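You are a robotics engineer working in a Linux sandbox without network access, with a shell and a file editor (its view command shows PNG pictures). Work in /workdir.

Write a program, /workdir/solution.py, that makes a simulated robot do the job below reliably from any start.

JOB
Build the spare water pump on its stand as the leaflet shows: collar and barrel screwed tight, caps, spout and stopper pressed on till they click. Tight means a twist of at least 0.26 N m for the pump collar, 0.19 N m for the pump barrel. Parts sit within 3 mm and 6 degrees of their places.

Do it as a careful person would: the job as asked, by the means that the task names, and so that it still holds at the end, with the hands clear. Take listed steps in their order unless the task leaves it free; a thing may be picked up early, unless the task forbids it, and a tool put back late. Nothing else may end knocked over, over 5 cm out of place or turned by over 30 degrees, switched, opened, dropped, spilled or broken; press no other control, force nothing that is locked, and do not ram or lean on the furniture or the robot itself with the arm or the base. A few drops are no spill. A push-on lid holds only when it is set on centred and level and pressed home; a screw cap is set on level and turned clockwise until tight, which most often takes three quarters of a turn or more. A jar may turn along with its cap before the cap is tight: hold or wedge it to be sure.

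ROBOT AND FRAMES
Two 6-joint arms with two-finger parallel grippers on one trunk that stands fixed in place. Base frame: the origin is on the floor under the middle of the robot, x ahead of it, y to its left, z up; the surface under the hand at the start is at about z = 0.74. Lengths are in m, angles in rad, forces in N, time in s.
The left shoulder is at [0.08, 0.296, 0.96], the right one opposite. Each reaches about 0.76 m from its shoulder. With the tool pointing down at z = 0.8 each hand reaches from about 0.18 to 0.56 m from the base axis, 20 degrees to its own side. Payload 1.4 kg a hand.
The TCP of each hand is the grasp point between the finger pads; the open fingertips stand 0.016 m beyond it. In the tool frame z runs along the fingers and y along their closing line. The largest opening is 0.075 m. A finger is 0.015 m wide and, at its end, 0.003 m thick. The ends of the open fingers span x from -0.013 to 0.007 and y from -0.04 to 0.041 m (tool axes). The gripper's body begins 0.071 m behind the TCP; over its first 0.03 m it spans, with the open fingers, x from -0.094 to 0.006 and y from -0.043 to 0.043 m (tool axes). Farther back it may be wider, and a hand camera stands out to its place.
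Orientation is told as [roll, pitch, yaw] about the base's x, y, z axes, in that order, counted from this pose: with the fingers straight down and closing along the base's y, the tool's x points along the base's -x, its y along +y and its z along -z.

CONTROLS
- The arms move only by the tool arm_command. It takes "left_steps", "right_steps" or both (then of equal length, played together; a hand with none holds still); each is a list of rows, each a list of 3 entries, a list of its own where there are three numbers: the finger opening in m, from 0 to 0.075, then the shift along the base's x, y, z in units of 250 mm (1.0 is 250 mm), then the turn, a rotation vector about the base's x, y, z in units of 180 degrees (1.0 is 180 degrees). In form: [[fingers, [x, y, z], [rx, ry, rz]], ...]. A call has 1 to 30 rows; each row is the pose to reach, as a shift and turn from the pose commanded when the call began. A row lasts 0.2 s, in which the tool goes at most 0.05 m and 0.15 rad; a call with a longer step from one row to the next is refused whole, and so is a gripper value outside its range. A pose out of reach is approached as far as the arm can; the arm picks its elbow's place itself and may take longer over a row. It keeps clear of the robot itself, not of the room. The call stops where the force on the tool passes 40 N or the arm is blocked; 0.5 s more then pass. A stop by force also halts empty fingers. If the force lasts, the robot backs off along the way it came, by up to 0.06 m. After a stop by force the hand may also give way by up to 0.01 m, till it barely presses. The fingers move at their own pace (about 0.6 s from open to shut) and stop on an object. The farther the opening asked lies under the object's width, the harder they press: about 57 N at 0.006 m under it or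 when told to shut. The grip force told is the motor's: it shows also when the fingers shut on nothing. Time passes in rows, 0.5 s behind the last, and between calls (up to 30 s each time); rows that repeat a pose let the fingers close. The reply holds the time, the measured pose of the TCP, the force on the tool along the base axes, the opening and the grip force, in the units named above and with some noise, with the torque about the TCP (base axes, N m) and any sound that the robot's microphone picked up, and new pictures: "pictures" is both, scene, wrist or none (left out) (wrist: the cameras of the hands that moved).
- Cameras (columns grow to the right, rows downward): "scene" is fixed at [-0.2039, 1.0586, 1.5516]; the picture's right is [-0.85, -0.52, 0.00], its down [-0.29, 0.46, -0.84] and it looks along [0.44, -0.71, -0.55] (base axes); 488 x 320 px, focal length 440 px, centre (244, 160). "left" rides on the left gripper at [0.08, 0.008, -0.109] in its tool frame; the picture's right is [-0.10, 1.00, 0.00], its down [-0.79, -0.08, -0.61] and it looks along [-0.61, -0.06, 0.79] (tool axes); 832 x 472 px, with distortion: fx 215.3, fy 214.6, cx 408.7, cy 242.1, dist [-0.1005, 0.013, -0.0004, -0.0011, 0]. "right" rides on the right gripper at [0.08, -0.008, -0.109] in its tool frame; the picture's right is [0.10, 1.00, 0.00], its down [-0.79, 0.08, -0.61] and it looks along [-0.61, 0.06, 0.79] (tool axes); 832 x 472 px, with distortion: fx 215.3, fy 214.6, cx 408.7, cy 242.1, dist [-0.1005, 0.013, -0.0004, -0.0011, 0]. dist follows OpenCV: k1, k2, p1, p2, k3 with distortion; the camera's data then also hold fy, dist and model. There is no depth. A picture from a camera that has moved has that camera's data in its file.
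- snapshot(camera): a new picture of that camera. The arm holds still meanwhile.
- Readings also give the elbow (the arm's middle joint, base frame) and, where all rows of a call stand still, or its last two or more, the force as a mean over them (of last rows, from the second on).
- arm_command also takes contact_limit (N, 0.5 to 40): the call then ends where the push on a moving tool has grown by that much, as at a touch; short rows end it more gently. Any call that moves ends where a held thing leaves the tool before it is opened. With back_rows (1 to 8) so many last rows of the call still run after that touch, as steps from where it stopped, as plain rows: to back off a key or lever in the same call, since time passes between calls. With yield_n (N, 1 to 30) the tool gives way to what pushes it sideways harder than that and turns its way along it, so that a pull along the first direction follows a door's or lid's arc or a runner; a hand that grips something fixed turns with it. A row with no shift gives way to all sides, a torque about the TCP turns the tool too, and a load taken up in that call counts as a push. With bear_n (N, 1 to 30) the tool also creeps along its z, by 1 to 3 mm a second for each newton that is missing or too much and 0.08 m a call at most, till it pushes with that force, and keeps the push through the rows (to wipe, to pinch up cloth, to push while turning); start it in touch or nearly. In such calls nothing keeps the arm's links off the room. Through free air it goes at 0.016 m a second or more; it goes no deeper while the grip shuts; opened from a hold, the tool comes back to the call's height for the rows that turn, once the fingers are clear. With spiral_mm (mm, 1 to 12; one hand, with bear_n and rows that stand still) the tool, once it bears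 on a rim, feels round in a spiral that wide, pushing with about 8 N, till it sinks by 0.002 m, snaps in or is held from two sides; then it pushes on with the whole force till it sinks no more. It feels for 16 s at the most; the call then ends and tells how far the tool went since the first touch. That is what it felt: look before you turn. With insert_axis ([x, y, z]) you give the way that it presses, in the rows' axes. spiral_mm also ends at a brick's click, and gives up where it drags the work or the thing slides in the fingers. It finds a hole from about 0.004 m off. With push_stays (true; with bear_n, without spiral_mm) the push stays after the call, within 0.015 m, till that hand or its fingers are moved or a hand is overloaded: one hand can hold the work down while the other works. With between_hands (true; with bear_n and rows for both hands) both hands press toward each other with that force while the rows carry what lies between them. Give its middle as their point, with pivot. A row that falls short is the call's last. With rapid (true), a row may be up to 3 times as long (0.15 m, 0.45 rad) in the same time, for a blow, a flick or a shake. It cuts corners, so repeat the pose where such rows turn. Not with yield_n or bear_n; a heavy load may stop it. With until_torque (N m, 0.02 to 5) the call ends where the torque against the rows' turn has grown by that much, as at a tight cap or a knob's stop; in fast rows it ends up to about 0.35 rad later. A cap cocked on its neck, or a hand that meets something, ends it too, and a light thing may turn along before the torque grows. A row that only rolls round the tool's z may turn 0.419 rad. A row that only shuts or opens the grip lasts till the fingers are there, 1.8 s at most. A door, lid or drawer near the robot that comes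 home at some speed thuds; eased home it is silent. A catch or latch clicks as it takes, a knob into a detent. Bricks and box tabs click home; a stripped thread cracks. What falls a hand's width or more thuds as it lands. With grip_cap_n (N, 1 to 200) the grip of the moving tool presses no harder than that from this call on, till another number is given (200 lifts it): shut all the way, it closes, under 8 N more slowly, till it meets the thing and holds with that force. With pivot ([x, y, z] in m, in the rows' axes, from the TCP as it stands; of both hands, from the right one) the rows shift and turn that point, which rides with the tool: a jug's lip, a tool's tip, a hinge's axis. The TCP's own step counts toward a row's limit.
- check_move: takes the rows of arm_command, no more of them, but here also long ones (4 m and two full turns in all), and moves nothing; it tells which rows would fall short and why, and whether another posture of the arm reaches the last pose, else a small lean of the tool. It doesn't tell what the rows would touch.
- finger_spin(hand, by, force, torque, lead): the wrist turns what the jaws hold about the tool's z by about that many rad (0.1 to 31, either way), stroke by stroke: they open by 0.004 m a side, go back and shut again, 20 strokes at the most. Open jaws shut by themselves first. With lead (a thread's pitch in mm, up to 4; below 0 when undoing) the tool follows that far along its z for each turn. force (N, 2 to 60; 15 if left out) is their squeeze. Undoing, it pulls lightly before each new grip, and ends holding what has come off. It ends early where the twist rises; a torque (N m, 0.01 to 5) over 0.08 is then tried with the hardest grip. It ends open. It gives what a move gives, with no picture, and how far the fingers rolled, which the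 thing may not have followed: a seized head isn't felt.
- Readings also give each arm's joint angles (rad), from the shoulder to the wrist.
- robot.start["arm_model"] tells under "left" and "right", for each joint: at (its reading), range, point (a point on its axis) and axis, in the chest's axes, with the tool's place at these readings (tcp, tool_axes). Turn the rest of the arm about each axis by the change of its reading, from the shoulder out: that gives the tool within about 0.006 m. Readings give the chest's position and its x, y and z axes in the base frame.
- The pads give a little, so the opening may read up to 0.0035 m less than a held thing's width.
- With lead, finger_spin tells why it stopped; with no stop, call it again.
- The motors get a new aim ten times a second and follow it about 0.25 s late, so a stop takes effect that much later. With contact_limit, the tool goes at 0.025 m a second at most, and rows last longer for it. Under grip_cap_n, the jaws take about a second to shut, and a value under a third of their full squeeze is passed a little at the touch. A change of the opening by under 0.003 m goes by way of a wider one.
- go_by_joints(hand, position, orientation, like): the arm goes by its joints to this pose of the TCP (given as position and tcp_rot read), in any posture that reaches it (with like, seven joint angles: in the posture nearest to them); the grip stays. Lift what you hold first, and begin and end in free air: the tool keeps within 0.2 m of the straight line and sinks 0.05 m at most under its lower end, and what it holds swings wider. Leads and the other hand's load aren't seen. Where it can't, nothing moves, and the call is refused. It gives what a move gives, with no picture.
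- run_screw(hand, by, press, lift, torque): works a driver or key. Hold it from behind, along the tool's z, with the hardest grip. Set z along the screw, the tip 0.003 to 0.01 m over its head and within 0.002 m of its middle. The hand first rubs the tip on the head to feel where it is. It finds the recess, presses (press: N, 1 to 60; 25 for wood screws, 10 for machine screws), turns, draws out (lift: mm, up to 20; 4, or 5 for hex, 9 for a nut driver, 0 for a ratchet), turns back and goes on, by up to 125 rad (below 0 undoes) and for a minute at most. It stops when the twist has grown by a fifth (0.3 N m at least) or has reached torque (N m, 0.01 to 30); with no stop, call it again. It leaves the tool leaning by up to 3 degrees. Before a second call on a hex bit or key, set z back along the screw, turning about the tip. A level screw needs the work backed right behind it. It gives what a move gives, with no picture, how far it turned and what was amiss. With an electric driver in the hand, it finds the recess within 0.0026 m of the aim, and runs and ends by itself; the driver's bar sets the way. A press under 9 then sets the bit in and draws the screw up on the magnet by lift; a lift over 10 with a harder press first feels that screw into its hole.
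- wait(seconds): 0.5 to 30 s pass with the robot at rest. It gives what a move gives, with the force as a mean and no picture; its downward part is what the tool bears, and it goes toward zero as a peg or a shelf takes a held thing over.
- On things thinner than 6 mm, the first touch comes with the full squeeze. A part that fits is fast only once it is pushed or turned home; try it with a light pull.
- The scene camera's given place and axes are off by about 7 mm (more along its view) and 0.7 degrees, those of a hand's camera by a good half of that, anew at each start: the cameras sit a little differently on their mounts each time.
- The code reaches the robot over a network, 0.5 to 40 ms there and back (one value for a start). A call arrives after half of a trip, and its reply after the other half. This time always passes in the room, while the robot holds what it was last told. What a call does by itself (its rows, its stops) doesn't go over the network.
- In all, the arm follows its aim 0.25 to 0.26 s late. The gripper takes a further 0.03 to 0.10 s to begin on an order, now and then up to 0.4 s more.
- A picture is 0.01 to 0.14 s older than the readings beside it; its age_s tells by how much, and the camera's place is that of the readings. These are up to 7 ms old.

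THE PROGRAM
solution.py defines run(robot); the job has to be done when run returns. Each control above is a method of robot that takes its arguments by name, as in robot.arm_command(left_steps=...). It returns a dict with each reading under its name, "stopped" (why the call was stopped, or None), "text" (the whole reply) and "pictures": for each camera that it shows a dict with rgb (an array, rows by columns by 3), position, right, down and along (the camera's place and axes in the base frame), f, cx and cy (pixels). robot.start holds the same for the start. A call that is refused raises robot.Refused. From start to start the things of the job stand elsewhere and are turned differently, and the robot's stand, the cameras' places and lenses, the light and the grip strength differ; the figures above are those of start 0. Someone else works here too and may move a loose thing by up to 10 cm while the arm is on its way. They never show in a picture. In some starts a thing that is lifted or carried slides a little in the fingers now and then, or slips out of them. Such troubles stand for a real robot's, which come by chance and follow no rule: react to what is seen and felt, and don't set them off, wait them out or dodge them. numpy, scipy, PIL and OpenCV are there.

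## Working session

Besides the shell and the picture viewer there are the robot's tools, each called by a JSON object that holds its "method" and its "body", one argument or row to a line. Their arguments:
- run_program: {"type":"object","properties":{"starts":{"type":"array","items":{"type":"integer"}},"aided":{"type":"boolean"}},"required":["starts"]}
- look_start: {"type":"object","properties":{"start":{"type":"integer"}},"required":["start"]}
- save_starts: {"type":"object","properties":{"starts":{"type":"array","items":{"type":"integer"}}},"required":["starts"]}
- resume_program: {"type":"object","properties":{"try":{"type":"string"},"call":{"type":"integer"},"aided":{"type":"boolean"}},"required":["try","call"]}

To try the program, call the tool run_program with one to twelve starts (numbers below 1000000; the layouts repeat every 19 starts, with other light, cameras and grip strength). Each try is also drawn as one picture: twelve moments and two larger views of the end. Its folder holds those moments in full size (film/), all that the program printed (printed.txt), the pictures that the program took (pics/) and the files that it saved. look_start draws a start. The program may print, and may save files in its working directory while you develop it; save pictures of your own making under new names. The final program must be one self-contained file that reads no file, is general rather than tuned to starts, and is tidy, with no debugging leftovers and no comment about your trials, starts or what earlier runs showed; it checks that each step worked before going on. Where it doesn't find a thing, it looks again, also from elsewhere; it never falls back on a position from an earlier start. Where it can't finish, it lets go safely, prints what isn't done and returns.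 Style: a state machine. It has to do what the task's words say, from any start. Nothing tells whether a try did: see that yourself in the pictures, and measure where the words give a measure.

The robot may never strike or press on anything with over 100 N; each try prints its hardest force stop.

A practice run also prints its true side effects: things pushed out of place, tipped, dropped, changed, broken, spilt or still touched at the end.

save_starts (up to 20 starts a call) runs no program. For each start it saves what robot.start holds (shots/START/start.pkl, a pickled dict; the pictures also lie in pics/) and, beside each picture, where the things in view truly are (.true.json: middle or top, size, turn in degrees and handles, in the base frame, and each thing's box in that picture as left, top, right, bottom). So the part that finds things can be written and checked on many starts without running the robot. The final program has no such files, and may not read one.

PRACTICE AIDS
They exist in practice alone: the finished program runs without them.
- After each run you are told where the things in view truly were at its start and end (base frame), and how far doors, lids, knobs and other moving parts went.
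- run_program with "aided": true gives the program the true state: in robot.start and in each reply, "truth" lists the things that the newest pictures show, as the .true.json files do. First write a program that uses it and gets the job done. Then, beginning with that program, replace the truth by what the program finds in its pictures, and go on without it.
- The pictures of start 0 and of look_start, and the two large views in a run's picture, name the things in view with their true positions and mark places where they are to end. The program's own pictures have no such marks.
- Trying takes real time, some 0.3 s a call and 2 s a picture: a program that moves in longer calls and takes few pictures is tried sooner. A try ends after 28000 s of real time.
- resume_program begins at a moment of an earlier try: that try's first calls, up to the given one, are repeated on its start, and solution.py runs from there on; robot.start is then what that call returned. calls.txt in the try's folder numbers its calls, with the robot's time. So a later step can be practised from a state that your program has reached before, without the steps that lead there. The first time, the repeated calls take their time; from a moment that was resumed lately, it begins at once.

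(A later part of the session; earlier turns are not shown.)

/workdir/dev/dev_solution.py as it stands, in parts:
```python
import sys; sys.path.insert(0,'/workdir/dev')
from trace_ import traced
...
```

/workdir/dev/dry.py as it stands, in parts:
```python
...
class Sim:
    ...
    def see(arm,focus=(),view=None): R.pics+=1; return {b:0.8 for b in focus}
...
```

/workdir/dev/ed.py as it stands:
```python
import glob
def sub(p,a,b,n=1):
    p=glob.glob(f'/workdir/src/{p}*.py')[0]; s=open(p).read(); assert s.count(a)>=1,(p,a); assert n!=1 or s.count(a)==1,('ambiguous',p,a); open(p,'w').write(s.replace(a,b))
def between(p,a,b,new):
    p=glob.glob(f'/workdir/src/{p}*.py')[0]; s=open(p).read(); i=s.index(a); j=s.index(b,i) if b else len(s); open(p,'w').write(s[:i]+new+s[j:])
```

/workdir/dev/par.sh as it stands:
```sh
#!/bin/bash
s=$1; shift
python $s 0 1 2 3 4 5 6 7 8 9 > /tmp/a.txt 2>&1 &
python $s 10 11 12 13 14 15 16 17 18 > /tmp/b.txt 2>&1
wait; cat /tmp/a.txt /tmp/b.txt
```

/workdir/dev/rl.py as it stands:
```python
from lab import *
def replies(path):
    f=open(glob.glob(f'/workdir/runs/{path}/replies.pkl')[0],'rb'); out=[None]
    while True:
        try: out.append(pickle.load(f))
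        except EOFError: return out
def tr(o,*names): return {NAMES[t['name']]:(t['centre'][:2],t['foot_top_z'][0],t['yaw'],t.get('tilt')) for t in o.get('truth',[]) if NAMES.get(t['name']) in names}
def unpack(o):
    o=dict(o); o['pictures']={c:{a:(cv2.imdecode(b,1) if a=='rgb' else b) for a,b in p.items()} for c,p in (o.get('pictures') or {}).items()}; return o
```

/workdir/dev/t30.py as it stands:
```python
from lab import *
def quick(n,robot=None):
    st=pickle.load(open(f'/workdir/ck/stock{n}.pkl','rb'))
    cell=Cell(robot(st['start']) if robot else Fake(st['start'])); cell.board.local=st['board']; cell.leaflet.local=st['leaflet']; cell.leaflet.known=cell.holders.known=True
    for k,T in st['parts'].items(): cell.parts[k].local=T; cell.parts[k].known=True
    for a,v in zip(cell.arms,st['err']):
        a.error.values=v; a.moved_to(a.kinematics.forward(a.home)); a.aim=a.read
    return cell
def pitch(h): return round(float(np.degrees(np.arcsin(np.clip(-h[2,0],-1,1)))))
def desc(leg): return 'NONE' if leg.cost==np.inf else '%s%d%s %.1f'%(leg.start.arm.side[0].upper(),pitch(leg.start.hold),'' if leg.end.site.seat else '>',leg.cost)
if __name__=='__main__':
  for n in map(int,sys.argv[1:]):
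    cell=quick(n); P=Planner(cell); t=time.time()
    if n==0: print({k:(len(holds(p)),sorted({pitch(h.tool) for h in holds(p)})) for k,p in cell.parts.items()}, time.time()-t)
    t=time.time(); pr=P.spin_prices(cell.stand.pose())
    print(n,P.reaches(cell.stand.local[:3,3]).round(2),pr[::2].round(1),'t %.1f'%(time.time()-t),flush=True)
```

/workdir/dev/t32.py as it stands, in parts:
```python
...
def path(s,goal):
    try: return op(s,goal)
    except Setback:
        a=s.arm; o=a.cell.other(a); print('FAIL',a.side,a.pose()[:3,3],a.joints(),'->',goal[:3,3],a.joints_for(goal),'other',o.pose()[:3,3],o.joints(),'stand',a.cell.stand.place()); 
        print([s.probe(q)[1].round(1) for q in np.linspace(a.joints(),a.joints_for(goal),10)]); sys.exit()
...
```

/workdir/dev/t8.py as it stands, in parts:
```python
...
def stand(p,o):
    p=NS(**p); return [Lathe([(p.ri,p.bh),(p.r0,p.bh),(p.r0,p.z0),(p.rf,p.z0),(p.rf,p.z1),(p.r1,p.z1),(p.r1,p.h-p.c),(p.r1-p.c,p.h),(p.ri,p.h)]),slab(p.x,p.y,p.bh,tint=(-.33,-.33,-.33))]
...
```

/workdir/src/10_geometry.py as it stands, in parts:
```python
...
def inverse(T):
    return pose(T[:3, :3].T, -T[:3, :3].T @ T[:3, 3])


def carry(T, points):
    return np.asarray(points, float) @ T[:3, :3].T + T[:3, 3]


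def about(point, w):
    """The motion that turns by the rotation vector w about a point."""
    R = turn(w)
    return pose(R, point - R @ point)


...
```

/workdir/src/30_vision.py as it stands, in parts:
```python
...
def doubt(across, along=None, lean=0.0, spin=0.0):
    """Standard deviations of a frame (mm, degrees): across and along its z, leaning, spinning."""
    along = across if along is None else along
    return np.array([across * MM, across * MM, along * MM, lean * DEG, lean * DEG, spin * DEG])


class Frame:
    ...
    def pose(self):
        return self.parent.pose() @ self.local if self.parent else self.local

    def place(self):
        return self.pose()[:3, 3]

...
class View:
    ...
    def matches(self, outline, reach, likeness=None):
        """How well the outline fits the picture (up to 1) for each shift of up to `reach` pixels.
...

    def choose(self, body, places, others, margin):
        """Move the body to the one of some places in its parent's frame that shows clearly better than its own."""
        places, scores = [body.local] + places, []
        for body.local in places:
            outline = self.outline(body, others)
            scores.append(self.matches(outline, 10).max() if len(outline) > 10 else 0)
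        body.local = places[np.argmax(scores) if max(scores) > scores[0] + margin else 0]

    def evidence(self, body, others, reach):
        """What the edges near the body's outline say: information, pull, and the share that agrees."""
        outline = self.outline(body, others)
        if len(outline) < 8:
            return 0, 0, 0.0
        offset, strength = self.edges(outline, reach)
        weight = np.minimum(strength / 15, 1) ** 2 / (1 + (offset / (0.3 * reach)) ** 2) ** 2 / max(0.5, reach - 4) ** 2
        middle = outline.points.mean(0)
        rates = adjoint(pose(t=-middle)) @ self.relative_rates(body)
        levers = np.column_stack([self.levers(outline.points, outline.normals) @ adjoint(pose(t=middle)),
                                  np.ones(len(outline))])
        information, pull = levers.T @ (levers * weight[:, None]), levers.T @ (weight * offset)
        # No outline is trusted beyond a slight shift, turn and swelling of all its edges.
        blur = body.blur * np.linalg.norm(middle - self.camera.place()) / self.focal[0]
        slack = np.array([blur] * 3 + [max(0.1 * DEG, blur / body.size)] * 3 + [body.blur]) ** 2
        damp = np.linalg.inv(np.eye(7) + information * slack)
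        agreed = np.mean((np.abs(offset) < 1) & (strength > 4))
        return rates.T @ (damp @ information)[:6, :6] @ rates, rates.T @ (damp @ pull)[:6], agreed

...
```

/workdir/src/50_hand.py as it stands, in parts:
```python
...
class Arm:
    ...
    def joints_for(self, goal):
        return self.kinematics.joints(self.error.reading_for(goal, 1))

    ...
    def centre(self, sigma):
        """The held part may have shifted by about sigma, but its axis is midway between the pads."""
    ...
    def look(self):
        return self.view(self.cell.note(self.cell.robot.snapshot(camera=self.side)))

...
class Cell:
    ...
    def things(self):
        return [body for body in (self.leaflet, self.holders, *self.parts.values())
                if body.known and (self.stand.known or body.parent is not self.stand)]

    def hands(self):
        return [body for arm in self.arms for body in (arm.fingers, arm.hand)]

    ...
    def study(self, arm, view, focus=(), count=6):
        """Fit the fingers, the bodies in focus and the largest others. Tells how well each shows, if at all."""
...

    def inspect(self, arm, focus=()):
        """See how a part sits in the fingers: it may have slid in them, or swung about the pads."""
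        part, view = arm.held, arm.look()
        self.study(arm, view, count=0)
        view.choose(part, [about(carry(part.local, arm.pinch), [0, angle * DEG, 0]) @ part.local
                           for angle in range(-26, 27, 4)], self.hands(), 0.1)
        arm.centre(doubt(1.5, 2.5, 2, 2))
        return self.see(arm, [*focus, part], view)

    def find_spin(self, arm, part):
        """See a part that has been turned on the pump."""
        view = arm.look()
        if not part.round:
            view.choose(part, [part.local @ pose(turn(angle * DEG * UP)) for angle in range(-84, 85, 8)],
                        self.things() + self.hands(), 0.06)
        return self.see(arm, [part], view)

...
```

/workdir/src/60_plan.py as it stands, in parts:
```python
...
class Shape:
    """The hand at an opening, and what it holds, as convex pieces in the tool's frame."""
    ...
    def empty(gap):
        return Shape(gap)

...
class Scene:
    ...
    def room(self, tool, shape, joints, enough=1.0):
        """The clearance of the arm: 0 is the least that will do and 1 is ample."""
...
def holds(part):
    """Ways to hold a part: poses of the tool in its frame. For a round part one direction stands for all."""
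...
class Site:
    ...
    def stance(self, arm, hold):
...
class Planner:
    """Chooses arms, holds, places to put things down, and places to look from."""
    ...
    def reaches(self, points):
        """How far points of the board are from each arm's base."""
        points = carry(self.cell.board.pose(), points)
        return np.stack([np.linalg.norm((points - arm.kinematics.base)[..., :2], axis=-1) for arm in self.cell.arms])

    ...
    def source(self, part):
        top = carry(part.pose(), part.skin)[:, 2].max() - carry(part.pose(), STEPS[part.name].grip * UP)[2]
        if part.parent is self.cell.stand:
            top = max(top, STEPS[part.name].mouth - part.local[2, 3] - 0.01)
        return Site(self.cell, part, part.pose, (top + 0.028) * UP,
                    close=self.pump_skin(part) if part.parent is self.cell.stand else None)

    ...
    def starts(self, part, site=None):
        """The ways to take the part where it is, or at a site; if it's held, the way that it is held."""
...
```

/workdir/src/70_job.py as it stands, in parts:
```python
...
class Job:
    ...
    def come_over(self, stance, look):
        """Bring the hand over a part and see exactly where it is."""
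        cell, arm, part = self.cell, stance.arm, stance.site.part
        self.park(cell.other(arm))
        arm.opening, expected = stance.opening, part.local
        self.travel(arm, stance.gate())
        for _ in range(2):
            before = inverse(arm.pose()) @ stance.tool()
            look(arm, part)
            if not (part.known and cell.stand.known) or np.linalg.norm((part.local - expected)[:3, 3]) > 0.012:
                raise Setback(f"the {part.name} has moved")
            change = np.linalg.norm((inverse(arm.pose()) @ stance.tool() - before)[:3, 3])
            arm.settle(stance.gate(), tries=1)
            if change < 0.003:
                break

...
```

```bash
cd /workdir; sed -n 104,182p runs/030_start0/tap.txt | cut -c1-260 | grep -i "until\|STATE\|see" ; echo; sed -n 570,641p runs/030_start0/tap.txt | cut -c1-260 | grep -i "until\|STATE\|see"; echo; sed -n 738,796p runs/030_start0/tap.txt | cut -c1-300; cat dev/lab.py | head -70
```

```text
## STATE screw collar
## see l finge 0.51 holde 0.46 stand 0.27 colla 0.87 barre 0.89 plung 0.65 push  0.43  seat(-0.3,0.2,5.7) t0.2
73 left_=12 until=0.3 [0.4328,0.1536,0.8576] [6.7,-5.0,5.4] [0.0,0.37,0.08] 0.0557 | 
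## STATE screw collar
## see l finge 0.68 stand 0.38 colla 0.89 tube 0.71 sprin 0.67 valve 0.64 pin 0.85  seat(-0.3,0.5,5.7) t0.4
81 left_=29 until=0.3 [0.4329,0.1535,0.8553] [-2.9,-1.0,2.5] [-0.05,-0.65,0.05] 0.0555 | 
## STATE screw collar
## see l finge 0.68 stand 0.38 colla 0.89 tube 0.63 bello 0.81 sprin 0.62 valve 0.62  seat(-0.2,0.7,4.4) t0.5
91 left_=29 until=0.3 [0.4327,0.1523,0.8532] [1.4,-4.4,4.0] [0.06,-0.35,0.09] 0.0557 | 
## STATE screw collar
## see l finge 0.74 stand 0.39 colla 0.87 tube 0.64 bello 0.82 sprin 0.62 valve 0.61  seat(-0.2,0.7,3.1) t0.6
101 left_=29 until=0.3 [0.4324,0.1529,0.8524] [4.4,-2.3,5.9] [-0.03,0.29,0.04] 0.0555 | 
## STATE screw collar
## see l finge 0.69 stand 0.36 colla 0.86 plung 0.67 tube 0.62 bello 0.82 sprin 0.60  seat(-0.1,0.6,1.5) t0.6
110 left_=29 until=0.3 [0.4306,0.1551,0.8491] [-3.9,2.5,-3.3] [-0.18,0.07,-0.15] 0.0554 | stopped in row 26 (left hand): the torque grew by the amount asked; the commanded pose is now the measured one
## STATE screw collar
## see l finge 0.64 holde 0.45 stand 0.29 colla 0.88 barre 0.92 plung 0.68 push  0.58  seat(-0.2,0.5,-0.3) t0.4
119 left_=29 until=0.44999999999999996 [0.4286,0.1561,0.8483] [0.9,0.3,-0.8] [-0.23,0.03,-0.04] 0.0555 | stopped in row 3 (left hand): the torque grew by the amount asked; the commanded pose is now the measured one
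## STATE check collar
## see l finge 0.60 holde 0.46 stand 0.28 colla 0.88 barre 0.90 plung 0.65 push  0.54  seat(-0.1,0.2,-0.5) t0.3

## STATE screw barrel
## see l finge 0.59 colla 0.90 plung 0.90 barre 0.86 holde 0.55 stand 0.31  seat(0.3,0.1,7.0) t0.3
356 left_=17 until=0.3 [0.4328,0.1546,0.9028] [1.7,-2.2,3.8] [0.05,-0.06,0.02] 0.0536 | 
## STATE screw barrel
## see l finge 0.73 plung 0.87 colla 0.74 barre 0.79 stand 0.41  seat(0.3,0.1,6.1) t0.3
363 left_=29 until=0.3 [0.4328,0.1526,0.9023] [3.0,-2.5,4.8] [0.14,0.1,0.03] 0.0543 | 
## STATE screw barrel
## see l finge 0.70 plung 0.88 colla 0.82 barre 0.80 stand 0.41  seat(0.4,-0.0,4.7) t0.3
370 left_=29 until=0.3 [0.4326,0.1532,0.8991] [1.5,-1.2,5.2] [-0.03,0.14,0.07] 0.0537 | 
## STATE screw barrel
## see l finge 0.71 plung 0.86 colla 0.76 barre 0.77 stand 0.41  seat(0.3,0.0,3.1) t0.3
379 left_=29 until=0.3 [0.433,0.1544,0.8985] [-0.1,0.3,4.6] [0.01,0.04,0.11] 0.054 | 
## STATE screw barrel
## see l finge 0.66 plung 0.87 colla 0.86 barre 0.80 stand 0.41  seat(0.3,0.1,2.1) t0.2
387 left_=29 until=0.3 [0.4313,0.1558,0.8975] [0.8,0.2,0.9] [-0.13,-0.1,-0.14] 0.0533 | stopped in row 17 (left hand): the torque grew by the amount asked; the commanded pose is now the measured one
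## STATE screw barrel
## see l finge 0.62 plung 0.87 colla 0.84 barre 0.76 stand 0.40  seat(0.2,0.1,1.6) t0.2
394 left_=29 until=0.44999999999999996 [0.4265,0.1557,0.8937] [-0.6,-0.4,0.2] [-0.03,-0.04,-0.03] 0.0531 | stopped in row 4 (left hand): the torque grew by the amount asked; the commanded pose is now the measured one
## STATE check barrel
## see l finge 0.52 plung 0.90 stand 0.36 colla 0.89 barre 0.81  seat(0.1,-0.0,1.8) t0.4

## STATE pick stopper
## take stopp:L12 open 18 cost 2.0
454 left_=30 [0.2252,0.0659,0.8204] [1.1,0.0,0.9] [0.03,0.01,0.03] 0.0317 | 
455 camer=left  | 
## see l finge 0.67 stopp 0.81 
456 left_=13 [0.2225,0.0661,0.8169] [0.5,-0.5,0.1] [-0.01,-0.05,0.01] 0.0317 | 
## settle (1.5,0.1,0.7) lag (-0.1,-0.5,1.1)
457 left_=18 [0.2189,0.0673,0.7808] [-0.6,0.8,-0.2] [0.02,0.0,0.01] 0.0317 | 
458 left_=13 [0.2211,0.0637,0.7836] [0.1,-1.1,-0.2] [0.05,0.02,0.02] 0.0317 | 
## settle (0.2,-1.5,1.1) lag (0.5,-1.1,1.5)
459 left_=3 grip_=50 [0.2212,0.0638,0.7835] [0.0,1.2,0.9] [-0.03,-0.01,0.03] 0.0122 | 
460 left_=8 [0.2207,0.0649,0.8144] [0.2,0.3,-1.0] [-0.02,0.01,0.01] 0.0122 | 
461 camer=left  | 
## see l finge 0.78 stopp 0.53  inhand(1.3,0.0,12.2) p10.9
## STATE fit stopper
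462 left_=22 [0.4755,0.1355,0.9062] [7.2,-3.5,0.7] [0.04,0.07,0.04] 0.0122 | 
463 camer=left  | 
## see l finge 0.80 push  0.80 stand 0.24 barre 0.85 holde 0.36  seat(13.3,-8.2,24.6) t12.8 inhand(1.3,-0.0,12.2) p-3.1
464 right=23 [0.3179,0.0415,0.9281] [0.5,-0.7,0.4] [-0.07,0.01,-0.02] 0.0303 | 
465 camer=right  | 
## see r finge 0.97 spout 0.49 stand 0.54 colla 0.55 stopp 0.51 barre 0.49 push  0.40  seat(10.0,-6.4,26.1) t12.8 inhand(4.1,-0.0,10.3) p-3.1
466 left_=16 [0.4719,0.1354,0.8998] [-8.5,4.0,-1.9] [-0.03,-0.08,0.04] 0.0122 | left hand out of reach, approached as far as the arm can: row 5 (row 5: joint 4 at its end (1 is at the shoulder); short by 0.008 m and 0.052 rad)
## PRINT Setback: the left arm was stopped: out of reach.
## STATE recover stopper
467 left_=1 [0.4715,0.1352,0.9002] [-8.1,4.3,-2.4] [-0.04,-0.09,-0.06] 0.0122 | 
468 left_=9 [0.4745,0.1326,0.9279] [7.6,-3.7,0.4] [0.04,0.01,0.0] 0.0122 | 
469 right=1 [0.3184,0.0412,0.9261] [-1.6,-0.9,0.2] [-0.08,0.06,-0.08] 0.0315 | 
470 right=3 [0.3181,0.0415,0.9265] [-1.6,-1.7,-0.7] [-0.01,0.01,-0.04] 0.0451 | 
471 right=9 [0.3184,0.0418,0.9549] [-1.0,0.0,-1.6] [0.04,-0.02,-0.01] 0.0451 | 
## STATE set_down stopper
472 right=24 [0.2936,-0.4581,1.0117] [-0.3,1.0,-1.4] [0.02,-0.07,0.02] 0.0451 | 
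473 left_=30 [0.2693,0.0995,0.8135] [0.6,0.3,2.1] [0.06,0.03,0.02] 0.0122 | 
474 camer=left  | 
## see l finge 0.37 stopp 0.81 stand 0.53  inhand(3.8,0.0,10.4) p-2.8
475 left_=17 [0.2654,0.0999,0.7803] [-1.8,0.4,-0.1] [-0.01,0.0,-0.02] 0.0122 | 
## settle (-2.6,-1.1,-1.7) lag (2.1,-0.7,2.2)
476 left_=9 [0.2663,0.1,0.7783] [0.0,1.4,4.6] [0.08,-0.03,0.0] 0.0122 | 
## glide  inhand(3.8,0.0,10.4) p-2.8
477 left_=2 [0.2658,0.0994,0.7785] [-0.1,1.2,2.1] [-0.02,-0.05,-0.02] 0.0122 | 
478 left_=3 [0.2659,0.0995,0.7784] [-0.5,1.0,0.7] [0.02,0.03,0.01] 0.0321 | 
479 left_=9 [0.2648,0.1,0.8087] [-0.7,0.3,-1.2] [-0.03,-0.03,0.02] 0.0321 | 
480 camer=left  | 
## see l finge 0.40 stopp 0.53 barre 0.66 stand 0.50 
481 left_=27 [0.2907,0.4602,1.0132] [-0.4,-0.8,-1.5] [0.03,0.0,0.04] 0.0321 | 
## STATE pick stopper
## take stopp:L12 open 18 cost 0.2
482 left_=23 [0.2739,0.0997,0.8184] [-0.1,-0.8,1.9] [0.07,0.05,0.05] 0.0321 | 
483 camer=left  | 
## PRINT The stopper was not at its place; found it again.
## see l finge 0.77 colla 0.77 barre 0.52 stopp 0.79 stand 0.47 
484 left_=26 [0.3103,0.0971,0.8185] [0.2,-0.7,-0.2] [-0.03,-0.11,0.0] 0.0321 | the left forearm leant on something, up to 19 N / heard: pop / stops so far: 1 / stopped in row 10 (left hand): the arm was blocked (forearm on something outside); the commanded pose is now the measured one
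## PRINT Setback: the left arm was stopped: stopped in row 10 (left hand): the arm was blocked (forearm on something outside); the commanded pose is now the measured one.
## STATE recover stopper
485 left_=1 [0.3073,0.0972,0.8194] [-0.2,0.8,-0.2] [-0.03,-0.02,-0.01] 0.033 | stops so far: 1
486 left_=3 [0.3072,0.0971,0.8196] [1.6,0.3,-1.3] [-0.01,-0.01,-0.03] 0.0471 | stops so far: 1
487 left_=9 [0.3067,0.0968,0.8554] [-0.2,-0.5,-1.2] [-0.04,-0.02,0.03] 0.0471 | stops so far: 1
488 left_=30 [0.3271,0.3495,1.0087] [-0.1,0.3,-0.2] [-0.05,-0.03,-0.06] 0.0471 | stops so far: 1
489 left_=11 [0.2869,0.4602,1.028] [-0.5,-1.1,0.0] [0.02,0.04,0.05] 0.0471 | stops so far: 1
## STATE pick stopper
import glob,pickle,sys,time
for _f in sorted(glob.glob('/workdir/src/*.py')): exec(compile(open(_f).read(),_f,'exec'))
np.set_printoptions(precision=4,suppress=True,linewidth=200)
NAMES={'pump stand':'stand','neck seal':'seal','dip tube':'tube','valve pin':'pin','coil spring':'spring','pump bellows':'bellows','pump plunger':'plunger','pump collar':'collar','valve cap':'valve cap','pump barrel':'barrel','push cap':'push cap','vent stopper':'stopper','pump board':'board','pump spout':'spout'}
def true_poses(truth):
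    OFF={'collar':shift(0,0.0016,0),'spout':shift(0,0.0343,0)}
    return {NAMES[t['name']]:pose(turn([0,0,t['yaw']*DEG]),[*t['centre'][:2],t['foot_top_z'][0]])@OFF.get(NAMES[t['name']],np.eye(4)) for t in truth if t['name'] in NAMES}
class Fake:
    def __init__(s,start): s.start=start
def load_start(n): return pickle.load(open(f'/workdir/shots/{n}/start.pkl','rb'))
def draw(view,bodies,others=None,scale=3,gain=1.5,box=None):
    im=np.clip(view.image*gain,0,255).astype(np.uint8)
    O=[view.outline(b,others or bodies) for b in bodies]
    if box is None: box=(0,0,im.shape[1],im.shape[0])
    x0,y0,x1,y1=map(int,box)
    im=cv2.warpAffine(im,np.array([[scale,0,(0.5-x0)*scale-0.5],[0,scale,(0.5-y0)*scale-0.5]],float),(int((x1-x0)*scale),int((y1-y0)*scale)),flags=cv2.INTER_CUBIC)
    for o in O:
        for p in o.pixels:
            q=((p-[x0,y0]+0.5)*scale-0.5)
            cv2.circle(im,(int(q[0]*16),int(q[1]*16)),12,(255,0,255),-1,cv2.LINE_AA,4)
    return im
def crop(view,body,bodies,size=300,half=None,gain=1.5):
    c=carry(body.pose(),body.middle);p=view.pixels(c);half=int(half or 1.15*body.size*view.focal[0]/np.linalg.norm(c-view.camera.place())+4)
    p=np.rint(p)
    return cv2.resize(draw(view,bodies,scale=size/2/half,box=(p[0]-half,p[1]-half,p[0]+half,p[1]+half),gain=gain),(size,size))
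def sheet(ims,n,path='/workdir/v/a.png'):
    ims=list(ims)
    while len(ims)%n: ims.append(ims[0]*0)
    cv2.imwrite(path,np.vstack([np.hstack(ims[i:i+n]) for i in range(0,len(ims),n)])[...,::-1])
def see(cell,A,bodies=None):
    v=A.look(); B=[b for b in cell.parts.values() if b.known]
    vis=[b for b in sorted(bodies or B,key=lambda b:-b.size) if v.covers(b.place()) and (bodies or v.pixels(b.place())[1]<215)]
    ok=[b for b in vis if v.locate(b,B)]
    v.agreed=v.fit(ok,B) if ok else {}
    return v
def aided(robot):
    cell=Cell(robot); TP=true_poses(robot.start['truth'])
    for n,b in cell.parts.items():
        if n in TP: b.put(None,TP[n],doubt(0.4,0.3,0.05,0.5)); b.known=True
    B=[b for b in cell.parts.values() if b.known]
    for A in cell.arms.values():
        v=View(robot.start['pictures'][A.side],A.camera)
        vis=[b for b in sorted(B,key=lambda b:-b.size) if v.covers(b.place()) and v.pixels(b.place())[1]<215]
        ok=[b for b in vis if v.locate(b,B)]
        if ok: v.fit(ok,B)
    return cell
def at(x,y,z,yaw=0,pitch=0,roll=0): return pose(hand_axes(yaw,pitch,roll),[x,y,z])
def bearing(A,p): return heading(np.array(p[:2])-A.kinematics.base[:2])
def facing(A,p,z,dyaw=0,pitch=0): return at(p[0],p[1],z,bearing(A,p)+dyaw,pitch)
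def up(T,h): return shift(z=h)@T
def best_yaw(cell,A,b,z,pitch=0,half=0.03,span=1.6):
    p=b.place(); best=None
    for d in np.arange(-span,span+0.01,0.2):
        T=facing(A,p,z,d,pitch)
        if min(A.kinematics.room(T),A.kinematics.room(up(T,0.06)))<0.05: continue
        pts=carry(T,[(x,s*(half+0.004),0) for x in(-0.04,-0.02,0,0.006) for s in(-1,1)])
        c=min([np.linalg.norm(pts[:,:2]-o.place()[:2],axis=1).min()-o.size*0.75 for o in cell.parts.values() if o is not b and o.known])
        sc=min(c,0.015)-0.003*abs(d)
        if best is None or sc>best[0]: best=(sc,d)
    return facing(A,p,z,best[1],pitch)
def pick(cell,A,b,height,width,pitch=0,force=20,dyaw=None,offset=(0,0,0)):
    z=b.place()[2]+height
    G=best_yaw(cell,A,b,z,pitch,width/2+0.008) if dyaw is None else facing(A,b.place(),z,dyaw,pitch)
    rel=inverse(pose(t=b.place()))@G@shift(*offset)
    goal=lambda: pose(t=b.place())@rel
    A.opening=min(0.075,width+0.018)
    top=b.place()[2]+b.middle[2]*2
    H=A.pose().copy(); H[2,3]=max(H[2,3],0.90); H2=goal(); H2[2,3]=max(0.90,z)
    A.travel(H,H2,up(goal(),top+0.03-z)); see(cell,A)
    A.settle(up(goal(),top+0.022-z),tries=1)
```

```bash
cd /workdir; cat > /tmp/e.py <<'EOF'
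import sys; sys.path.insert(0,'dev')
from ed import *
between('30','    def choose(self','    def evidence','''    def choose(self, body, places, others, margin, least=0.0):
        """Move the body to the one of some places in its parent's frame that shows clearly better than its own."""
        places, scores = [body.local] + places, []
        for body.local in places:
            outline = self.outline(body, others)
            scores.append(self.matches(outline, 10).max() if len(outline) > max(12, 0.2 * outline.total) else 0)
        body.local = places[np.argmax(scores) if scores[0] and max(scores) > max(least, scores[0] + margin) else 0]

''')
between('50','    def inspect(self','    def find_spin','''    def inspect(self, arm, focus=()):
        """See how a part sits in the fingers: it may have slid in them, or swung about the pads."""
        part, view = arm.held, arm.look()
        self.study(arm, view, count=0)
        view.choose(part, [about(carry(part.local, arm.pinch), [0, angle * DEG, 0]) @ part.local
                           for angle in range(-26, 27, 4)], self.things() + self.hands(), 0.15, 0.55)
        outline = view.outline(part, self.things() + self.hands())
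        arm.centre(doubt(1.5, 2.5, 2, 2) if len(outline) > 0.2 * outline.total else doubt(0.4, 1.5, 0.5, 0.5))
        return self.see(arm, [*focus, part], view)

''')
sub('70','''        arm.opening, expected = stance.opening, part.local
''','''        arm.opening, expected = stance.opening, part.local
''')
sub('70','''            if not (part.known and cell.stand.known) or np.linalg.norm((part.local - expected)[:3, 3]) > 0.012:
''','''            moved = inverse(expected) @ part.local
            if not (part.known and cell.stand.known) or np.linalg.norm(moved[:3, 3]) > 0.012 or moved.trace() < 3.95:
''')
EOF
python /tmp/e.py; cat dev/t31.py dev/t32.py dev/t33.py; python - <<'EOF'
import sys; sys.path.insert(0,'/workdir/dev')
from rl import *
R=replies('030_start0')
for i in (453,483,489):
    o=R[i][2]
    if 'truth' in o: print(i,[ (t['name'],t['centre'],t['foot_top_z'],t['yaw'],t.get('tilt')) for t in o['truth']])
EOF
```

```text
from t30 import *
def az(h): return round(heading(h[:,1])/DEG-90)
for n in map(int,sys.argv[1:]):
    cell=quick(n); P=Planner(cell); sp,st=cell.parts['spout'],cell.parts['stopper']
    if n==1: print([(pitch(h.tool),az(h.tool)) for h in holds(sp)])
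    S=P.starts(sp); print(n,'starts',[(s.arm.side[0],pitch(s.hold),az(s.hold),round(s.cost,1)) for s in S])
    for k in range(0,24,2):
        site=P.seat(sp,cell.stand.pose(),SPINS[k]); a=P.direct(S,[site]); b=P.direct(P.anyhow(st),[P.seat(st,cell.stand.pose(),SPINS[k])]); c=P.direct(P.anyhow(sp),[site])
        print(round(heading(-site.pose()[:,1])/DEG),desc(a),'| any',desc(c),az(c.start.hold) if c.start else '','| stopper',desc(b))
from dry import *
G=Job.__init__.__globals__
op=Transit.path
def path(s,goal):
    try: return op(s,goal)
    except Setback:
        a=s.arm; o=a.cell.other(a); print('FAIL',a.side,a.pose()[:3,3],a.joints(),'->',goal[:3,3],a.joints_for(goal),'other',o.pose()[:3,3],o.joints(),'stand',a.cell.stand.place()); 
        print([s.probe(q)[1].round(1) for q in np.linspace(a.joints(),a.joints_for(goal),10)]); sys.exit()
Transit.path=path
dry(int(sys.argv[1]))
from t30 import *
for n,name in ((10,'stopper'),(15,'collar'),(13,'barrel'),(2,'seal'),(10,'push cap')):
    cell=quick(n); P=Planner(cell); p=cell.parts[name]
    for k in STEPS:
        if k==name: break
        if k!='stand': cell.parts[k].known=False
    S=P.starts(p); print(n,name,len(holds(p)),p.place(),P.reaches(p.local[:3,3]),[(s.arm.side[0],pitch(s.hold),round(float(s.cost),1)) for s in sorted(S,key=cost)][:8])
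    print({k:round(float(np.linalg.norm(q.place()-p.place())),3) for k,q in cell.parts.items() if q.known and 0<np.linalg.norm(q.place()-p.place())<0.12})Traceback (most recent call last):
  File "<stdin>", line 6, in <module>
KeyError: 'foot_top_z'
```

```bash
cd /workdir/dev; python - <<'EOF'
import sys; sys.path.insert(0,'/workdir/dev')
from rl import *
R=replies('030_start0')
for i in (453,):
    o=R[i][2]
    if 'truth' in o:
        for t in o['truth']: print({k:v for k,v in t.items() if k not in ('box','boxes')})
EOF
timeout 570 bash par.sh dry.py | cut -c1-900
```

```text
{'name': 'pump stand', 'centre': [0.428, 0.157, 0.794], 'size': [0.14, 0.12, 0.09], 'yaw': -179.0, 'tilt': 0, 'foot_top_z': [0.749, 0.839]}
{'name': 'neck seal', 'centre': [0.428, 0.156, 0.836], 'size': [0.047, 0.047, 0.011], 'yaw': 20.0, 'tilt': 0, 'foot_top_z': [0.831, 0.842]}
{'name': 'dip tube', 'centre': [0.427, 0.157, 0.818], 'size': [0.027, 0.027, 0.084], 'yaw': 90.0, 'tilt': 0, 'foot_top_z': [0.776, 0.86]}
{'name': 'valve pin', 'centre': [0.427, 0.157, 0.859], 'size': [0.013, 0.013, 0.018], 'yaw': 15.0, 'tilt': 0, 'foot_top_z': [0.85, 0.868]}
{'name': 'coil spring', 'centre': [0.428, 0.157, 0.863], 'size': [0.033, 0.033, 0.035], 'yaw': -86.0, 'tilt': 0, 'foot_top_z': [0.846, 0.881]}
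{'name': 'pump bellows', 'centre': [0.428, 0.157, 0.866], 'size': [0.04, 0.04, 0.04], 'yaw': -41.0, 'tilt': 0, 'foot_top_z': [0.846, 0.886]}
{'name': 'pump plunger', 'centre': [0.428, 0.157, 0.899], 'size': [0.047, 0.047, 0.04], 'yaw': -162.0, 'tilt': 0, 'foot_top_z': [0.879, 0.919]}
{'name': 'pump collar', 'centre': [0.426, 0.158, 0.843], 'size': [0.057, 0.093, 0.034], 'yaw': -113.0, 'tilt': 0, 'foot_top_z': [0.826, 0.86]}
{'name': 'valve cap', 'centre': [0.427, 0.157, 0.861], 'size': [0.027, 0.027, 0.023], 'yaw': -121.0, 'tilt': 0, 'foot_top_z': [0.85, 0.873]}
{'name': 'pump barrel', 'centre': [0.428, 0.157, 0.871], 'size': [0.055, 0.055, 0.05], 'yaw': -72.0, 'tilt': 0, 'foot_top_z': [0.846, 0.896]}
{'name': 'push cap', 'centre': [0.428, 0.157, 0.918], 'size': [0.043, 0.043, 0.018], 'yaw': -102.0, 'tilt': 0, 'foot_top_z': [0.909, 0.926]}
{'name': 'pump spout', 'centre': [0.359, 0.185, 0.879], 'size': [0.016, 0.085, 0.065], 'yaw': -112.0, 'tilt': 0, 'foot_top_z': [0.847, 0.912]}
{'name': 'vent stopper', 'centre': [0.217, 0.069, 0.761], 'size': [0.014, 0.014, 0.024], 'yaw': 55.0, 'tilt': 0, 'foot_top_z': [0.749, 0.773]}
{'name': 'white lead', 'centre': [0.444, -0.49, 0.743], 'corners': [[0.417, -0.548, 0.742], [0.503, -0.526, 0.747], [0.503, -0.454, 0.747], [0.421, -0.428, 0.742]], 'top_z': 0.747}
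{'name': 'loudspeaker', 'centre': [0.663, -0.45, 0.816], 'size': [0.11, 0.13, 0.152], 'yaw': -90.0, 'tilt': 0, 'foot_top_z': [0.74, 0.892]}
```

```bash
cd /workdir; cat /tmp/a.txt /tmp/b.txt | cut -c1-900; pgrep -af dry.py; python - <<'EOF'
import json,glob
for n in range(19):
    seen={}
    for f in glob.glob(f'/workdir/shots/{n}/pics/*.true.json'):
        d=json.load(open(f)); d=d if isinstance(d,list) else d.get('things',d)
        for t in d:
            if not any(k in t['name'] for k in('pump','valve','seal','tube','spring','cap','stopper')): seen[t['name']]=(t.get('centre'),t.get('size'))
    print(n,seen)
EOF
```

```text
0 seal:L0/18(0.1) >0.0 o26/95 colla:L0/18(0.1) >0.9 o26/80 tube:L12/18(0.2) >0.6 o26/93 pin:L0/18(0.1) >0.0 o26/79 valve:L12/18(0.2) >0.0 o26/93 sprin:L12/18(0.2) >0.0 o26/93 bello:L12/18(0.1) >0.0 o26/93 plung:L12/18(0.1) >0.0 o26/93 barre:L12/18(0.1) >0.0 o26/93 push :L12/18(0.4) >0.0 o26/93 spout:L24/18(0.5) >0.5 o26/92 stopp:L12/18(1.7) >0.2 o26/94 The pump is built. | strokes [6, 6] calls 281 rows 3313 pics 110 t 52
1 seal:L0/18(0.1) >0.0 o33/99 colla:L0/18(0.1) >0.9 o26/110 tube:L12/18(0.1) >0.6 o27/113 pin:L0/18(0.1) >0.0 o53/135 valve:L-15/18(0.7) >0.0 o27/88 sprin:L0/18(0.1) >0.0 o52/135 bello:L12/18(0.1) >0.0 o33/98 plung:R12/18(0.2) >0.0 o32/150 barre:R12/18(0.1) >0.1 o32/165 push :L0/18(0.1) >0.0 o51/135 spout:R12/18(0.7) >0.0 o26/164 stopp:L-15/18(0.8) >0.1 o26/92 The pump is built. | strokes [6, 6] calls 280 rows 3353 pics 108 t 143
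2 seal:R-15/18(0.9) >0.1 o27/78 colla:L-15/18(0.7) >1.0 o26/75 tube:L12/18(0.1) >0.6 o26/115 pin:L0/18(0.1) >0.0 o33/116 valve:L12/18(0.1) >0.0 o27/115 sprin:L0/18(0.1) >0.1 o26/93 Setback: no way was found to move the next part. Setback: no way was found to move the next part. Setback: no way was found to move the next part. Not done: bellows, plunger, barrel, push cap, spout, stopper. | strokes [6, 0] calls 146 rows 1758 pics 55 t 57
3 SLIDE155 stand:L12/18(0.3) seal:L0/18(0.1) >0.0 o32/83 colla:L0/18(0.1) >0.7 o26/126 tube:L12/18(0.1) >0.6 o27/112 pin:R12/18(0.2) >0.0 o27/120 Setback: no way was found to move the next part. Setback: no way was found to move the next part. Setback: no way was found to move the next part. Not done: valve cap, spring, bellows, plunger, barrel, push cap, spout, stopper. | strokes [6, 0] calls 124 rows 1472 pics 41 t 32
4 SLIDE78 stand:R12/18(0.1) seal:L0/18(0.1) >0.0 o33/125 colla:L-15/12(1.0) >1.0 o27/95 tube:L12/18(0.2) >0.6 o33/108 pin:L0/18(0.1) >0.0 o27/129 valve:L0/18(0.1) >0.1 o27/99 sprin:L24/18(0.4) >0.0 o26/78 bello:R12/18(0.1) >0.0 o26/124 plung:R12/18(0.2) >0.0 o26/124 barre:R12/18(0.1) >0.0 o32/109 push :R12/18(0.2) >0.0 o32/109 spout:R12/18(0.6) >0.0 o26/109 stopp:R0/18(0.8) >0.3 o26/79 The pump is built. | strokes [6, 6] calls 293 rows 3535 pics 112 t 88
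5 seal:L0/18(0.1) >0.0 o27/81 colla:L0/18(0.1) >0.7 o33/81 tube:L12/18(0.1) >0.6 o27/110 pin:L0/18(0.1) >0.0 o27/96 valve:L0/18(0.1) >0.0 o27/81 sprin:L12/18(0.1) >0.0 o27/95 bello:L0/18(0.2) >0.1 o27/51 plung:L12/18(0.1) >0.0 o27/95 barre:L12/18(0.1) >0.0 o27/95 push :L12/18(0.2) >0.0 o27/80 spout:R24/18(0.4) >0.1 o33/107 stopp:L44/18(0.8) >0.7 o27/145 The pump is built. | strokes [6, 6] calls 283 rows 3315 pics 110 t 41
6 seal:L0/18(0.1) >0.0 o21/122 colla:L0/18(0.2) >1.2 o26/46 tube:L0/8(1.7) >1.2 o26/102 pin:L12/18(0.2) >0.0 o26/76 valve:L12/18(0.2) >0.0 o26/91 sprin:L0/18(0.4) >0.2 o27/102 bello:L24/18(0.4) >0.0 o27/90 plung:L12/18(0.2) >0.0 o27/91 barre:L-15/8(1.7) >0.3 o27/98 push :L12/18(0.2) >0.0 o26/91 spout:R24/18(0.9) >0.0 o26/81 stopp:L44/18(0.9) >0.2 o26/120 The pump is built. | strokes [6, 6] calls 291 rows 3582 pics 110 t 50
7 seal:L0/18(0.1) >0.0 o27/110 colla:L0/18(0.1) >1.0 o27/114 tube:L12/18(0.1) >0.6 o27/94 pin:L0/18(0.1) >0.0 o27/80 valve:L0/18(0.1) >0.0 o22/110 sprin:L0/18(0.1) >0.0 o22/110 bello:L0/18(0.3) >0.0 o27/95 plung:L12/18(0.1) >0.0 o27/94 barre:R36/18(0.6) >0.0 o27/123 Setback: no arm can turn the barrel. push :L12/18(0.2) >0.0 o27/94 spout:L12/18(0.7) >0.1 o27/78 stopp:R0/18(0.1) v stopp:L0/18(0.1) >0.0 o27/99 The pump is built. | strokes [6, 7] calls 302 rows 3557 pics 114 t 69
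10 seal:L-15/18(0.7) >0.1 o26/97 colla:L0/18(0.1) >1.0 o32/94 tube:L12/18(0.2) >0.6 o32/92 pin:L24/18(0.4) >0.0 o26/106 valve:R12/18(0.2) >0.0 o27/111 sprin:L12/18(0.1) >0.0 o26/107 bello:R12/18(0.1) >0.0 o27/81 plung:R12/18(0.2) >0.0 o27/81 barre:R12/18(0.1) >0.1 o27/96 push :R-15/8(2.1) >0.2 o27/93 spout:L12/18(0.7) >0.0 o27/91 Setback: no way was found to move the next part. Setback: no way was found to move the next part. Setback: no way was found to move the next part. Not done: stopper. | strokes [6, 6] calls 272 rows 3324 pics 102 t 70
11 seal:L-15/18(0.9) >0.1 o33/131 colla:L-15/18(0.7) >0.9 o26/78 tube:L12/18(0.1) >0.6 o27/117 pin:L0/18(0.1) >0.0 o21/118 valve:L12/18(0.2) >0.0 o27/102 sprin:L0/18(0.1) >0.0 o26/88 bello:R24/18(0.4) >0.0 o27/115 plung:L12/18(0.1) >0.0 o27/102 barre:L12/18(0.2) >0.0 o27/102 push :R36/18(1.4) >0.0 o27/114 spout:R12/18(0.6) >0.0 o27/115 stopp:L52/18(0.9) >1.4 o27/121 The pump is built. | strokes [6, 6] calls 283 rows 3377 pics 110 t 51
12 bello:L0/18(0.1) v SLIDE170 stand:R24/18(0.4) seal:L12/18(0.1) >0.0 o27/125 colla:L12/18(0.2) >0.8 o27/95 tube:L24/18(0.4) >0.6 o27/125 pin:L12/18(0.1) >0.0 o27/110 valve:R12/18(0.1) >0.0 o27/92 sprin:L12/18(0.1) >0.0 o27/110 bello:L12/18(0.1) >0.0 o27/110 plung:R12/18(0.2) >0.0 o27/92 barre:R12/18(0.1) >0.0 o27/92 push :R12/18(0.2) >0.0 o27/92 spout:R12/18(0.6) >0.1 o26/91 stopp:R0/18(0.1) >0.1 o26/76 The pump is built. | strokes [6, 6] calls 305 rows 3649 pics 116 t 62
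13 SLIDE36 stand:L0/18(0.1) seal:L0/18(0.2) >0.0 o26/93 colla:L0/18(0.1) >1.0 o33/123 tube:L12/18(0.1) >0.6 o26/107 pin:L0/18(0.1) >0.0 o27/78 valve:L0/18(0.2) >0.0 o26/78 sprin:L0/18(0.1) >0.1 o26/78 bello:L0/18(0.2) >0.1 o26/63 plung:R24/18(0.4) >0.0 o26/110 barre:L52/12(1.9) >0.0 Setback: the left arm has no clear way. >0.0 o21/106 push :R36/18(1.5) >0.0 o26/94 spout:R12/18(0.6) >0.0 o33/95 stopp:R0/18(0.1) v stopp:L0/18(0.1) >0.1 o32/67 The pump is built. | strokes [6, 6] calls 312 rows 3662 pics 116 t 81
14 barre:R12/18(0.1) v SLIDE170 stand:R36/18(0.6) seal:R12/18(0.1) >0.0 o27/93 colla:L36/18(0.8) >0.8 o27/93 Setback: no arm can turn the collar. tube:L36/18(0.6) >0.8 o27/108 pin:L36/18(0.6) >0.0 o27/108 valve:L36/18(0.6) >0.0 o27/93 sprin:L36/18(0.6) >0.0 o27/93 bello:R12/18(0.1) >0.0 o27/93 plung:R12/18(0.1) >0.0 o27/93 barre:R12/18(0.2) >0.0 o27/93 push :R24/18(0.7) >0.0 o27/107 spout:R12/18(0.6) >0.1 o27/92 stopp:R0/18(0.1) >0.1 o33/62 The pump is built. | strokes [7, 6] calls 314 rows 3648 pics 116 t 48
15 bello:L0/18(0.1) v SLIDE120 stand:L12/18(0.1) seal:L12/18(0.2) >0.0 o27/103 colla:L44/8(2.5) >0.9 o26/72 tube:L12/18(0.1) >0.6 o27/118 pin:L12/18(0.2) >0.0 o27/73 valve:L12/18(0.1) >0.0 o27/103 sprin:L12/18(0.1) >0.0 o27/103 bello:L12/18(0.1) >0.0 o27/103 plung:R24/18(0.4) >0.0 o26/114 barre:R24/18(0.4) >0.0 o27/114 Setback: no arm can turn the barrel. push :L12/18(0.2) >0.0 o27/88 spout:R24/18(0.4) >0.1 o27/113 stopp:L44/18(0.8) >0.4 o26/121 The pump is built. | strokes [6, 7] calls 316 rows 3701 pics 116 t 53
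16 seal:L12/18(0.2) >0.0 o32/116 colla:L12/18(0.2) >0.8 o26/137 tube:L12/18(0.1) >0.8 o32/102 pin:L24/18(0.4) >0.0 o26/86 valve:L12/18(0.1) >0.0 o26/117 sprin:L12/18(0.1) >0.0 o32/116 bello:L12/18(0.1) >0.0 o26/117 plung:R24/18(0.4) >0.0 o26/101 barre:R24/18(0.4) >0.0 o26/101 Setback: no arm can turn the barrel. push :L12/18(0.2) >0.1 o26/87 spout:R24/18(0.4) >0.1 o26/100 stopp:R12/18(0.1) >0.3 o26/102 The pump is built. | strokes [6, 7] calls 294 rows 3471 pics 110 t 59
17 SLIDE132 stand:R24/18(0.4) seal:L12/18(0.1) >0.0 o27/120 colla:L12/18(0.2) >0.9 o27/90 Setback: no arm can turn the collar. tube:L24/18(0.4) >0.6 o33/119 pin:L12/18(0.2) >0.0 o27/105 valve:L12/18(0.1) >0.0 o27/105 sprin:R12/18(0.1) >0.0 o26/98 bello:R12/18(0.2) >0.0 o26/98 plung:R12/18(0.1) >0.0 o26/98 barre:R24/18(0.4) >0.0 o26/97 push :R12/18(0.3) >0.0 o26/98 spout:R24/18(0.4) >0.1 o26/97 stopp:R0/18(0.3) v stopp:R12/18(0.1) >0.3 o26/99 The pump is built. | strokes [8, 6] calls 321 rows 3802 pics 117 t 61
18 seal:L0/18(0.1) >0.0 o26/95 colla:L12/18(0.3) >0.9 o32/123 tube:L12/18(0.1) >0.6 o26/114 pin:L12/18(0.2) >0.0 o26/99 valve:L12/18(0.1) >0.0 o26/99 sprin:L12/18(0.2) >0.0 o26/99 Setback: no way was found to move the next part. Setback: no way was found to move the next part. Setback: no way was found to move the next part. Not done: bellows, plunger, barrel, push cap, spout, stopper. | strokes [6, 0] calls 146 rows 1755 pics 55 t 40
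0 {}
1 {'white lead': ([0.444, -0.44, 0.743], None)}
2 {'white lead': ([0.444, -0.49, 0.743], None)}
3 {'white lead': ([0.494, -0.59, 0.743], None)}
4 {}
5 {}
6 {}
7 {'white lead': ([0.444, -0.44, 0.743], None), 'white plug': ([0.535, -0.404, 0.747], [0.015, 0.015, 0.069])}
8 {'white lead': ([0.544, -0.39, 0.743], None)}
9 {'white lead': ([0.544, -0.39, 0.743], None), 'white plug': ([0.635, -0.354, 0.747], [0.015, 0.015, 0.069])}
10 {}
11 {}
12 {}
13 {}
14 {}
15 {}
16 {'white lead': ([0.544, -0.54, 0.743], None), 'white plug': ([0.635, -0.504, 0.747], [0.015, 0.015, 0.069])}
17 {'white lead': ([0.494, -0.54, 0.743], None), 'white plug': ([0.585, -0.504, 0.747], [0.015, 0.015, 0.069])}
18 {'white lead': ([0.444, -0.54, 0.743], None)}
```

```bash
cd /workdir/dev; pkill -f dry.py; cat > t34.py <<'EOF'
from t30 import *
for n,name in ((2,'bellows'),(3,'valve cap'),(8,'pin')):
    cell=quick(n); P=Planner(cell); p=cell.parts[name]
    for k in STEPS:
        if k==name: break
        if k!='stand': cell.parts[k].known=False
    S=P.starts(p); print(n,name,[pitch(h.tool) for h in holds(p)],p.place(),P.reaches(p.local[:3,3]),[(s.arm.side[0],pitch(s.hold),round(float(s.cost),1)) for s in sorted(S,key=cost)][:8])
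    print({k:round(float(np.linalg.norm(q.place()-p.place())),3) for k,q in cell.parts.items() if q.known and 0<np.linalg.norm(q.place()-p.place())<0.12})
    L=cell.leaflet.pose(); print('in leaflet frame',carry(inverse(L),p.place()),'board',p.local[:3,3], 'leaflet',cell.leaflet.local[:3,3])
    site=P.source(p)
    for arm in cell.arms:
      for h in holds(p):
        out=[]
        for k,spin in enumerate(SPINS):
            T=p.pose()@spin@h.tool; q=arm.joints_for(T); q2=arm.joints_for(pose(t=site.way)@T)
            r=min(arm.kinematics.room(q),arm.kinematics.room(q2))
            if r>0.0: out.append('%d:%.2f/%.1f'%(k,r,site.scenes[arm].room(T,Shape.empty(STEPS[name].width+0.005),q)))
        if out: print(arm.side[0],pitch(h.tool),' '.join(out))
EOF
python t34.py
```

```text
2 bellows [0, 12, 24, 36, 44, 52, 65, 80, -15, -50, -65] [ 0.6099 -0.1249  0.7401] [0.6948 0.5771] []
{}
in leaflet frame [0.3548 0.0316 0.    ] board [ 0.21    0.2971 -0.009 ] leaflet [-0.1451  0.3257 -0.009 ]
l 65 2:0.33/-5.9 3:0.49/-5.9 4:0.50/-8.9 5:0.36/-8.9
l 80 1:0.23/-19.5 2:0.55/-19.5 3:0.68/-19.5 4:0.69/-22.5 5:0.58/-22.5 6:0.29/-22.5
r 24 6:0.10/-2.0 7:0.16/-2.1 8:0.14/-2.2 9:0.04/-2.3
r 36 4:0.31/-2.2 5:0.53/-2.1 6:0.65/-2.0 7:0.70/-2.1 8:0.69/-2.2 9:0.60/-2.2 10:0.44/-2.1 11:0.13/-2.3
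r 44 3:0.10/-2.2 4:0.53/-2.0 5:0.76/-1.8 6:0.89/-1.6 7:0.94/-1.8 8:0.92/-2.0 9:0.83/-2.2 10:0.66/-2.1 11:0.35/-2.5
r 52 3:0.26/-1.9 4:0.71/-1.6 5:0.95/-1.1 6:1.08/-0.7 7:1.13/-1.1 8:1.11/-1.6 9:1.02/-1.9 10:0.84/-1.8 11:0.52/-2.7
r 65 3:0.43/-5.9 4:0.60/-8.9 5:0.85/-8.9 6:0.78/-8.9 7:0.71/-8.9 8:0.73/-8.9 9:0.87/-5.9 10:0.74/-5.9 11:0.52/-5.9
r 80 3:0.19/-19.5 4:0.43/-22.5 5:0.43/-22.5 6:0.27/-22.5 7:0.21/-22.5 8:0.23/-22.5 9:0.34/-19.5 10:0.56/-19.5 11:0.32/-19.5
r -15 23:0.03/-2.4
r -50 15:0.13/-1.8 23:0.12/-2.0
r -65 15:0.07/-6.2
3 valve cap [0, 12, 24, 36, 44, 52, 65, 80, -15, -50, -65] [0.656  0.2541 0.7399] [0.5977 0.8137] []
{}
in leaflet frame [-0.292  -0.0563 -0.    ] board [-0.2543  0.2676 -0.009 ] leaflet [ 0.0406  0.3061 -0.009 ]
l 36 3:0.26/-1.4 4:0.46/-1.4 5:0.55/-0.9 6:0.57/-1.3 7:0.51/-1.2 8:0.35/-1.4 9:0.01/-2.0
l 44 2:0.15/-1.4 3:0.53/-1.2 4:0.72/-0.6 5:0.81/-0.3 6:0.83/-0.3 7:0.77/-0.9 8:0.62/-1.3 9:0.34/-1.8
l 52 2:0.38/-1.0 3:0.74/-1.2 4:0.93/-1.2 5:1.02/-1.2 6:1.04/-1.2 7:0.98/-1.2 8:0.83/-1.2 9:0.55/-1.5
l 65 2:0.52/-10.6 3:0.75/-13.6 4:0.92/-13.6 5:0.79/-13.6 6:0.77/-13.6 7:0.86/-13.6 8:0.84/-13.6 9:0.60/-13.6 10:0.19/-10.6
l 80 2:0.33/-24.2 3:0.61/-27.2 4:0.40/-27.2 5:0.30/-27.2 6:0.28/-27.2 7:0.35/-27.2 8:0.52/-27.2 9:0.43/-27.2 10:0.19/-24.2
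l -50 14:0.02/-2.3
8 pin [0, 12, 24, 36, 44, 52, 65, 80, -15, -50, -65] [0.5495 0.0504 0.749 ] [0.5494 0.6018] [('l', 24, 0.4), ('l', 36, 0.6), ('r', 36, 0.6), ('l', 44, 0.8), ('r', 44, 0.8), ('r', 52, 1.0), ('l', 52, 1.0)]
{}
in leaflet frame [ 0.2175 -0.1667  0.0089] board [ 0.1505  0.1237 -0.0001] leaflet [-0.0726  0.2828 -0.009 ]
l 24 0:0.04/1.0 1:0.27/-1.2 2:0.40/-1.7 3:0.48/-1.7 4:0.51/-0.1 5:0.49/1.0 6:0.43/1.0 7:0.32/1.0 8:0.14/1.0
l 36 0:0.36/1.0 1:0.62/-1.2 2:0.79/-2.1 3:0.88/-2.0 4:0.92/-0.3 5:0.90/1.0 6:0.83/1.0 7:0.69/1.0 8:0.46/-1.7 9:0.05/-1.5
l 44 0:0.49/0.8 1:0.79/-1.2 2:0.98/-2.2 3:1.09/-2.3 4:1.13/-0.1 5:1.11/0.8 6:1.02/1.0 7:0.87/0.9 8:0.61/-1.9 9:0.16/-1.6
l 52 0:0.60/-1.1 1:0.74/-1.1 2:0.94/-2.2 3:1.12/-2.3 4:1.06/-1.1 5:1.09/-1.1 6:1.12/1.0 7:0.91/0.8 8:0.73/-1.8 9:0.21/-1.7
l 65 0:0.38/-11.3 1:0.56/-11.3 2:0.82/-11.3 3:0.66/-11.3 4:0.60/-11.3 5:0.64/-11.3 6:0.79/-11.3 7:0.74/-11.3 8:0.54/-11.3 9:0.24/-11.3
l 80 0:0.15/-24.8 1:0.40/-24.8 2:0.29/-24.8 3:0.14/-24.8 4:0.08/-24.8 5:0.12/-24.8 6:0.25/-24.8 7:0.50/-24.8 8:0.32/-24.8 9:0.04/-24.8
l -15 12:0.20/-0.3 20:0.01/1.0 21:0.01/1.0
l -50 12:0.26/-3.0 20:0.05/-3.0 21:0.14/-3.0
l -65 12:0.20/-11.6
r 36 6:0.17/1.0 7:0.36/1.0 8:0.44/-1.7 9:0.43/-1.5 10:0.33/1.0 11:0.09/1.0
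r 44 5:0.14/0.8 6:0.49/1.0 7:0.65/0.9 8:0.72/-1.9 9:0.71/-1.6 10:0.62/1.0 11:0.43/1.0
r 52 5:0.39/-1.1 6:0.71/1.0 7:0.87/0.8 8:0.94/-1.8 9:0.93/-1.7 10:0.84/1.0 11:0.65/1.0 12:0.27/1.0
r 65 5:0.60/-11.3 6:0.84/-11.3 7:0.91/-11.3 8:0.82/-11.3 9:0.83/-11.3 10:0.95/-11.3 11:0.77/-11.3 12:0.54/-11.3
r 80 4:0.19/-24.8 5:0.43/-24.8 6:0.59/-24.8 7:0.41/-24.8 8:0.33/-24.8 9:0.34/-24.8 10:0.44/-24.8 11:0.63/-24.8 12:0.36/-24.8
```

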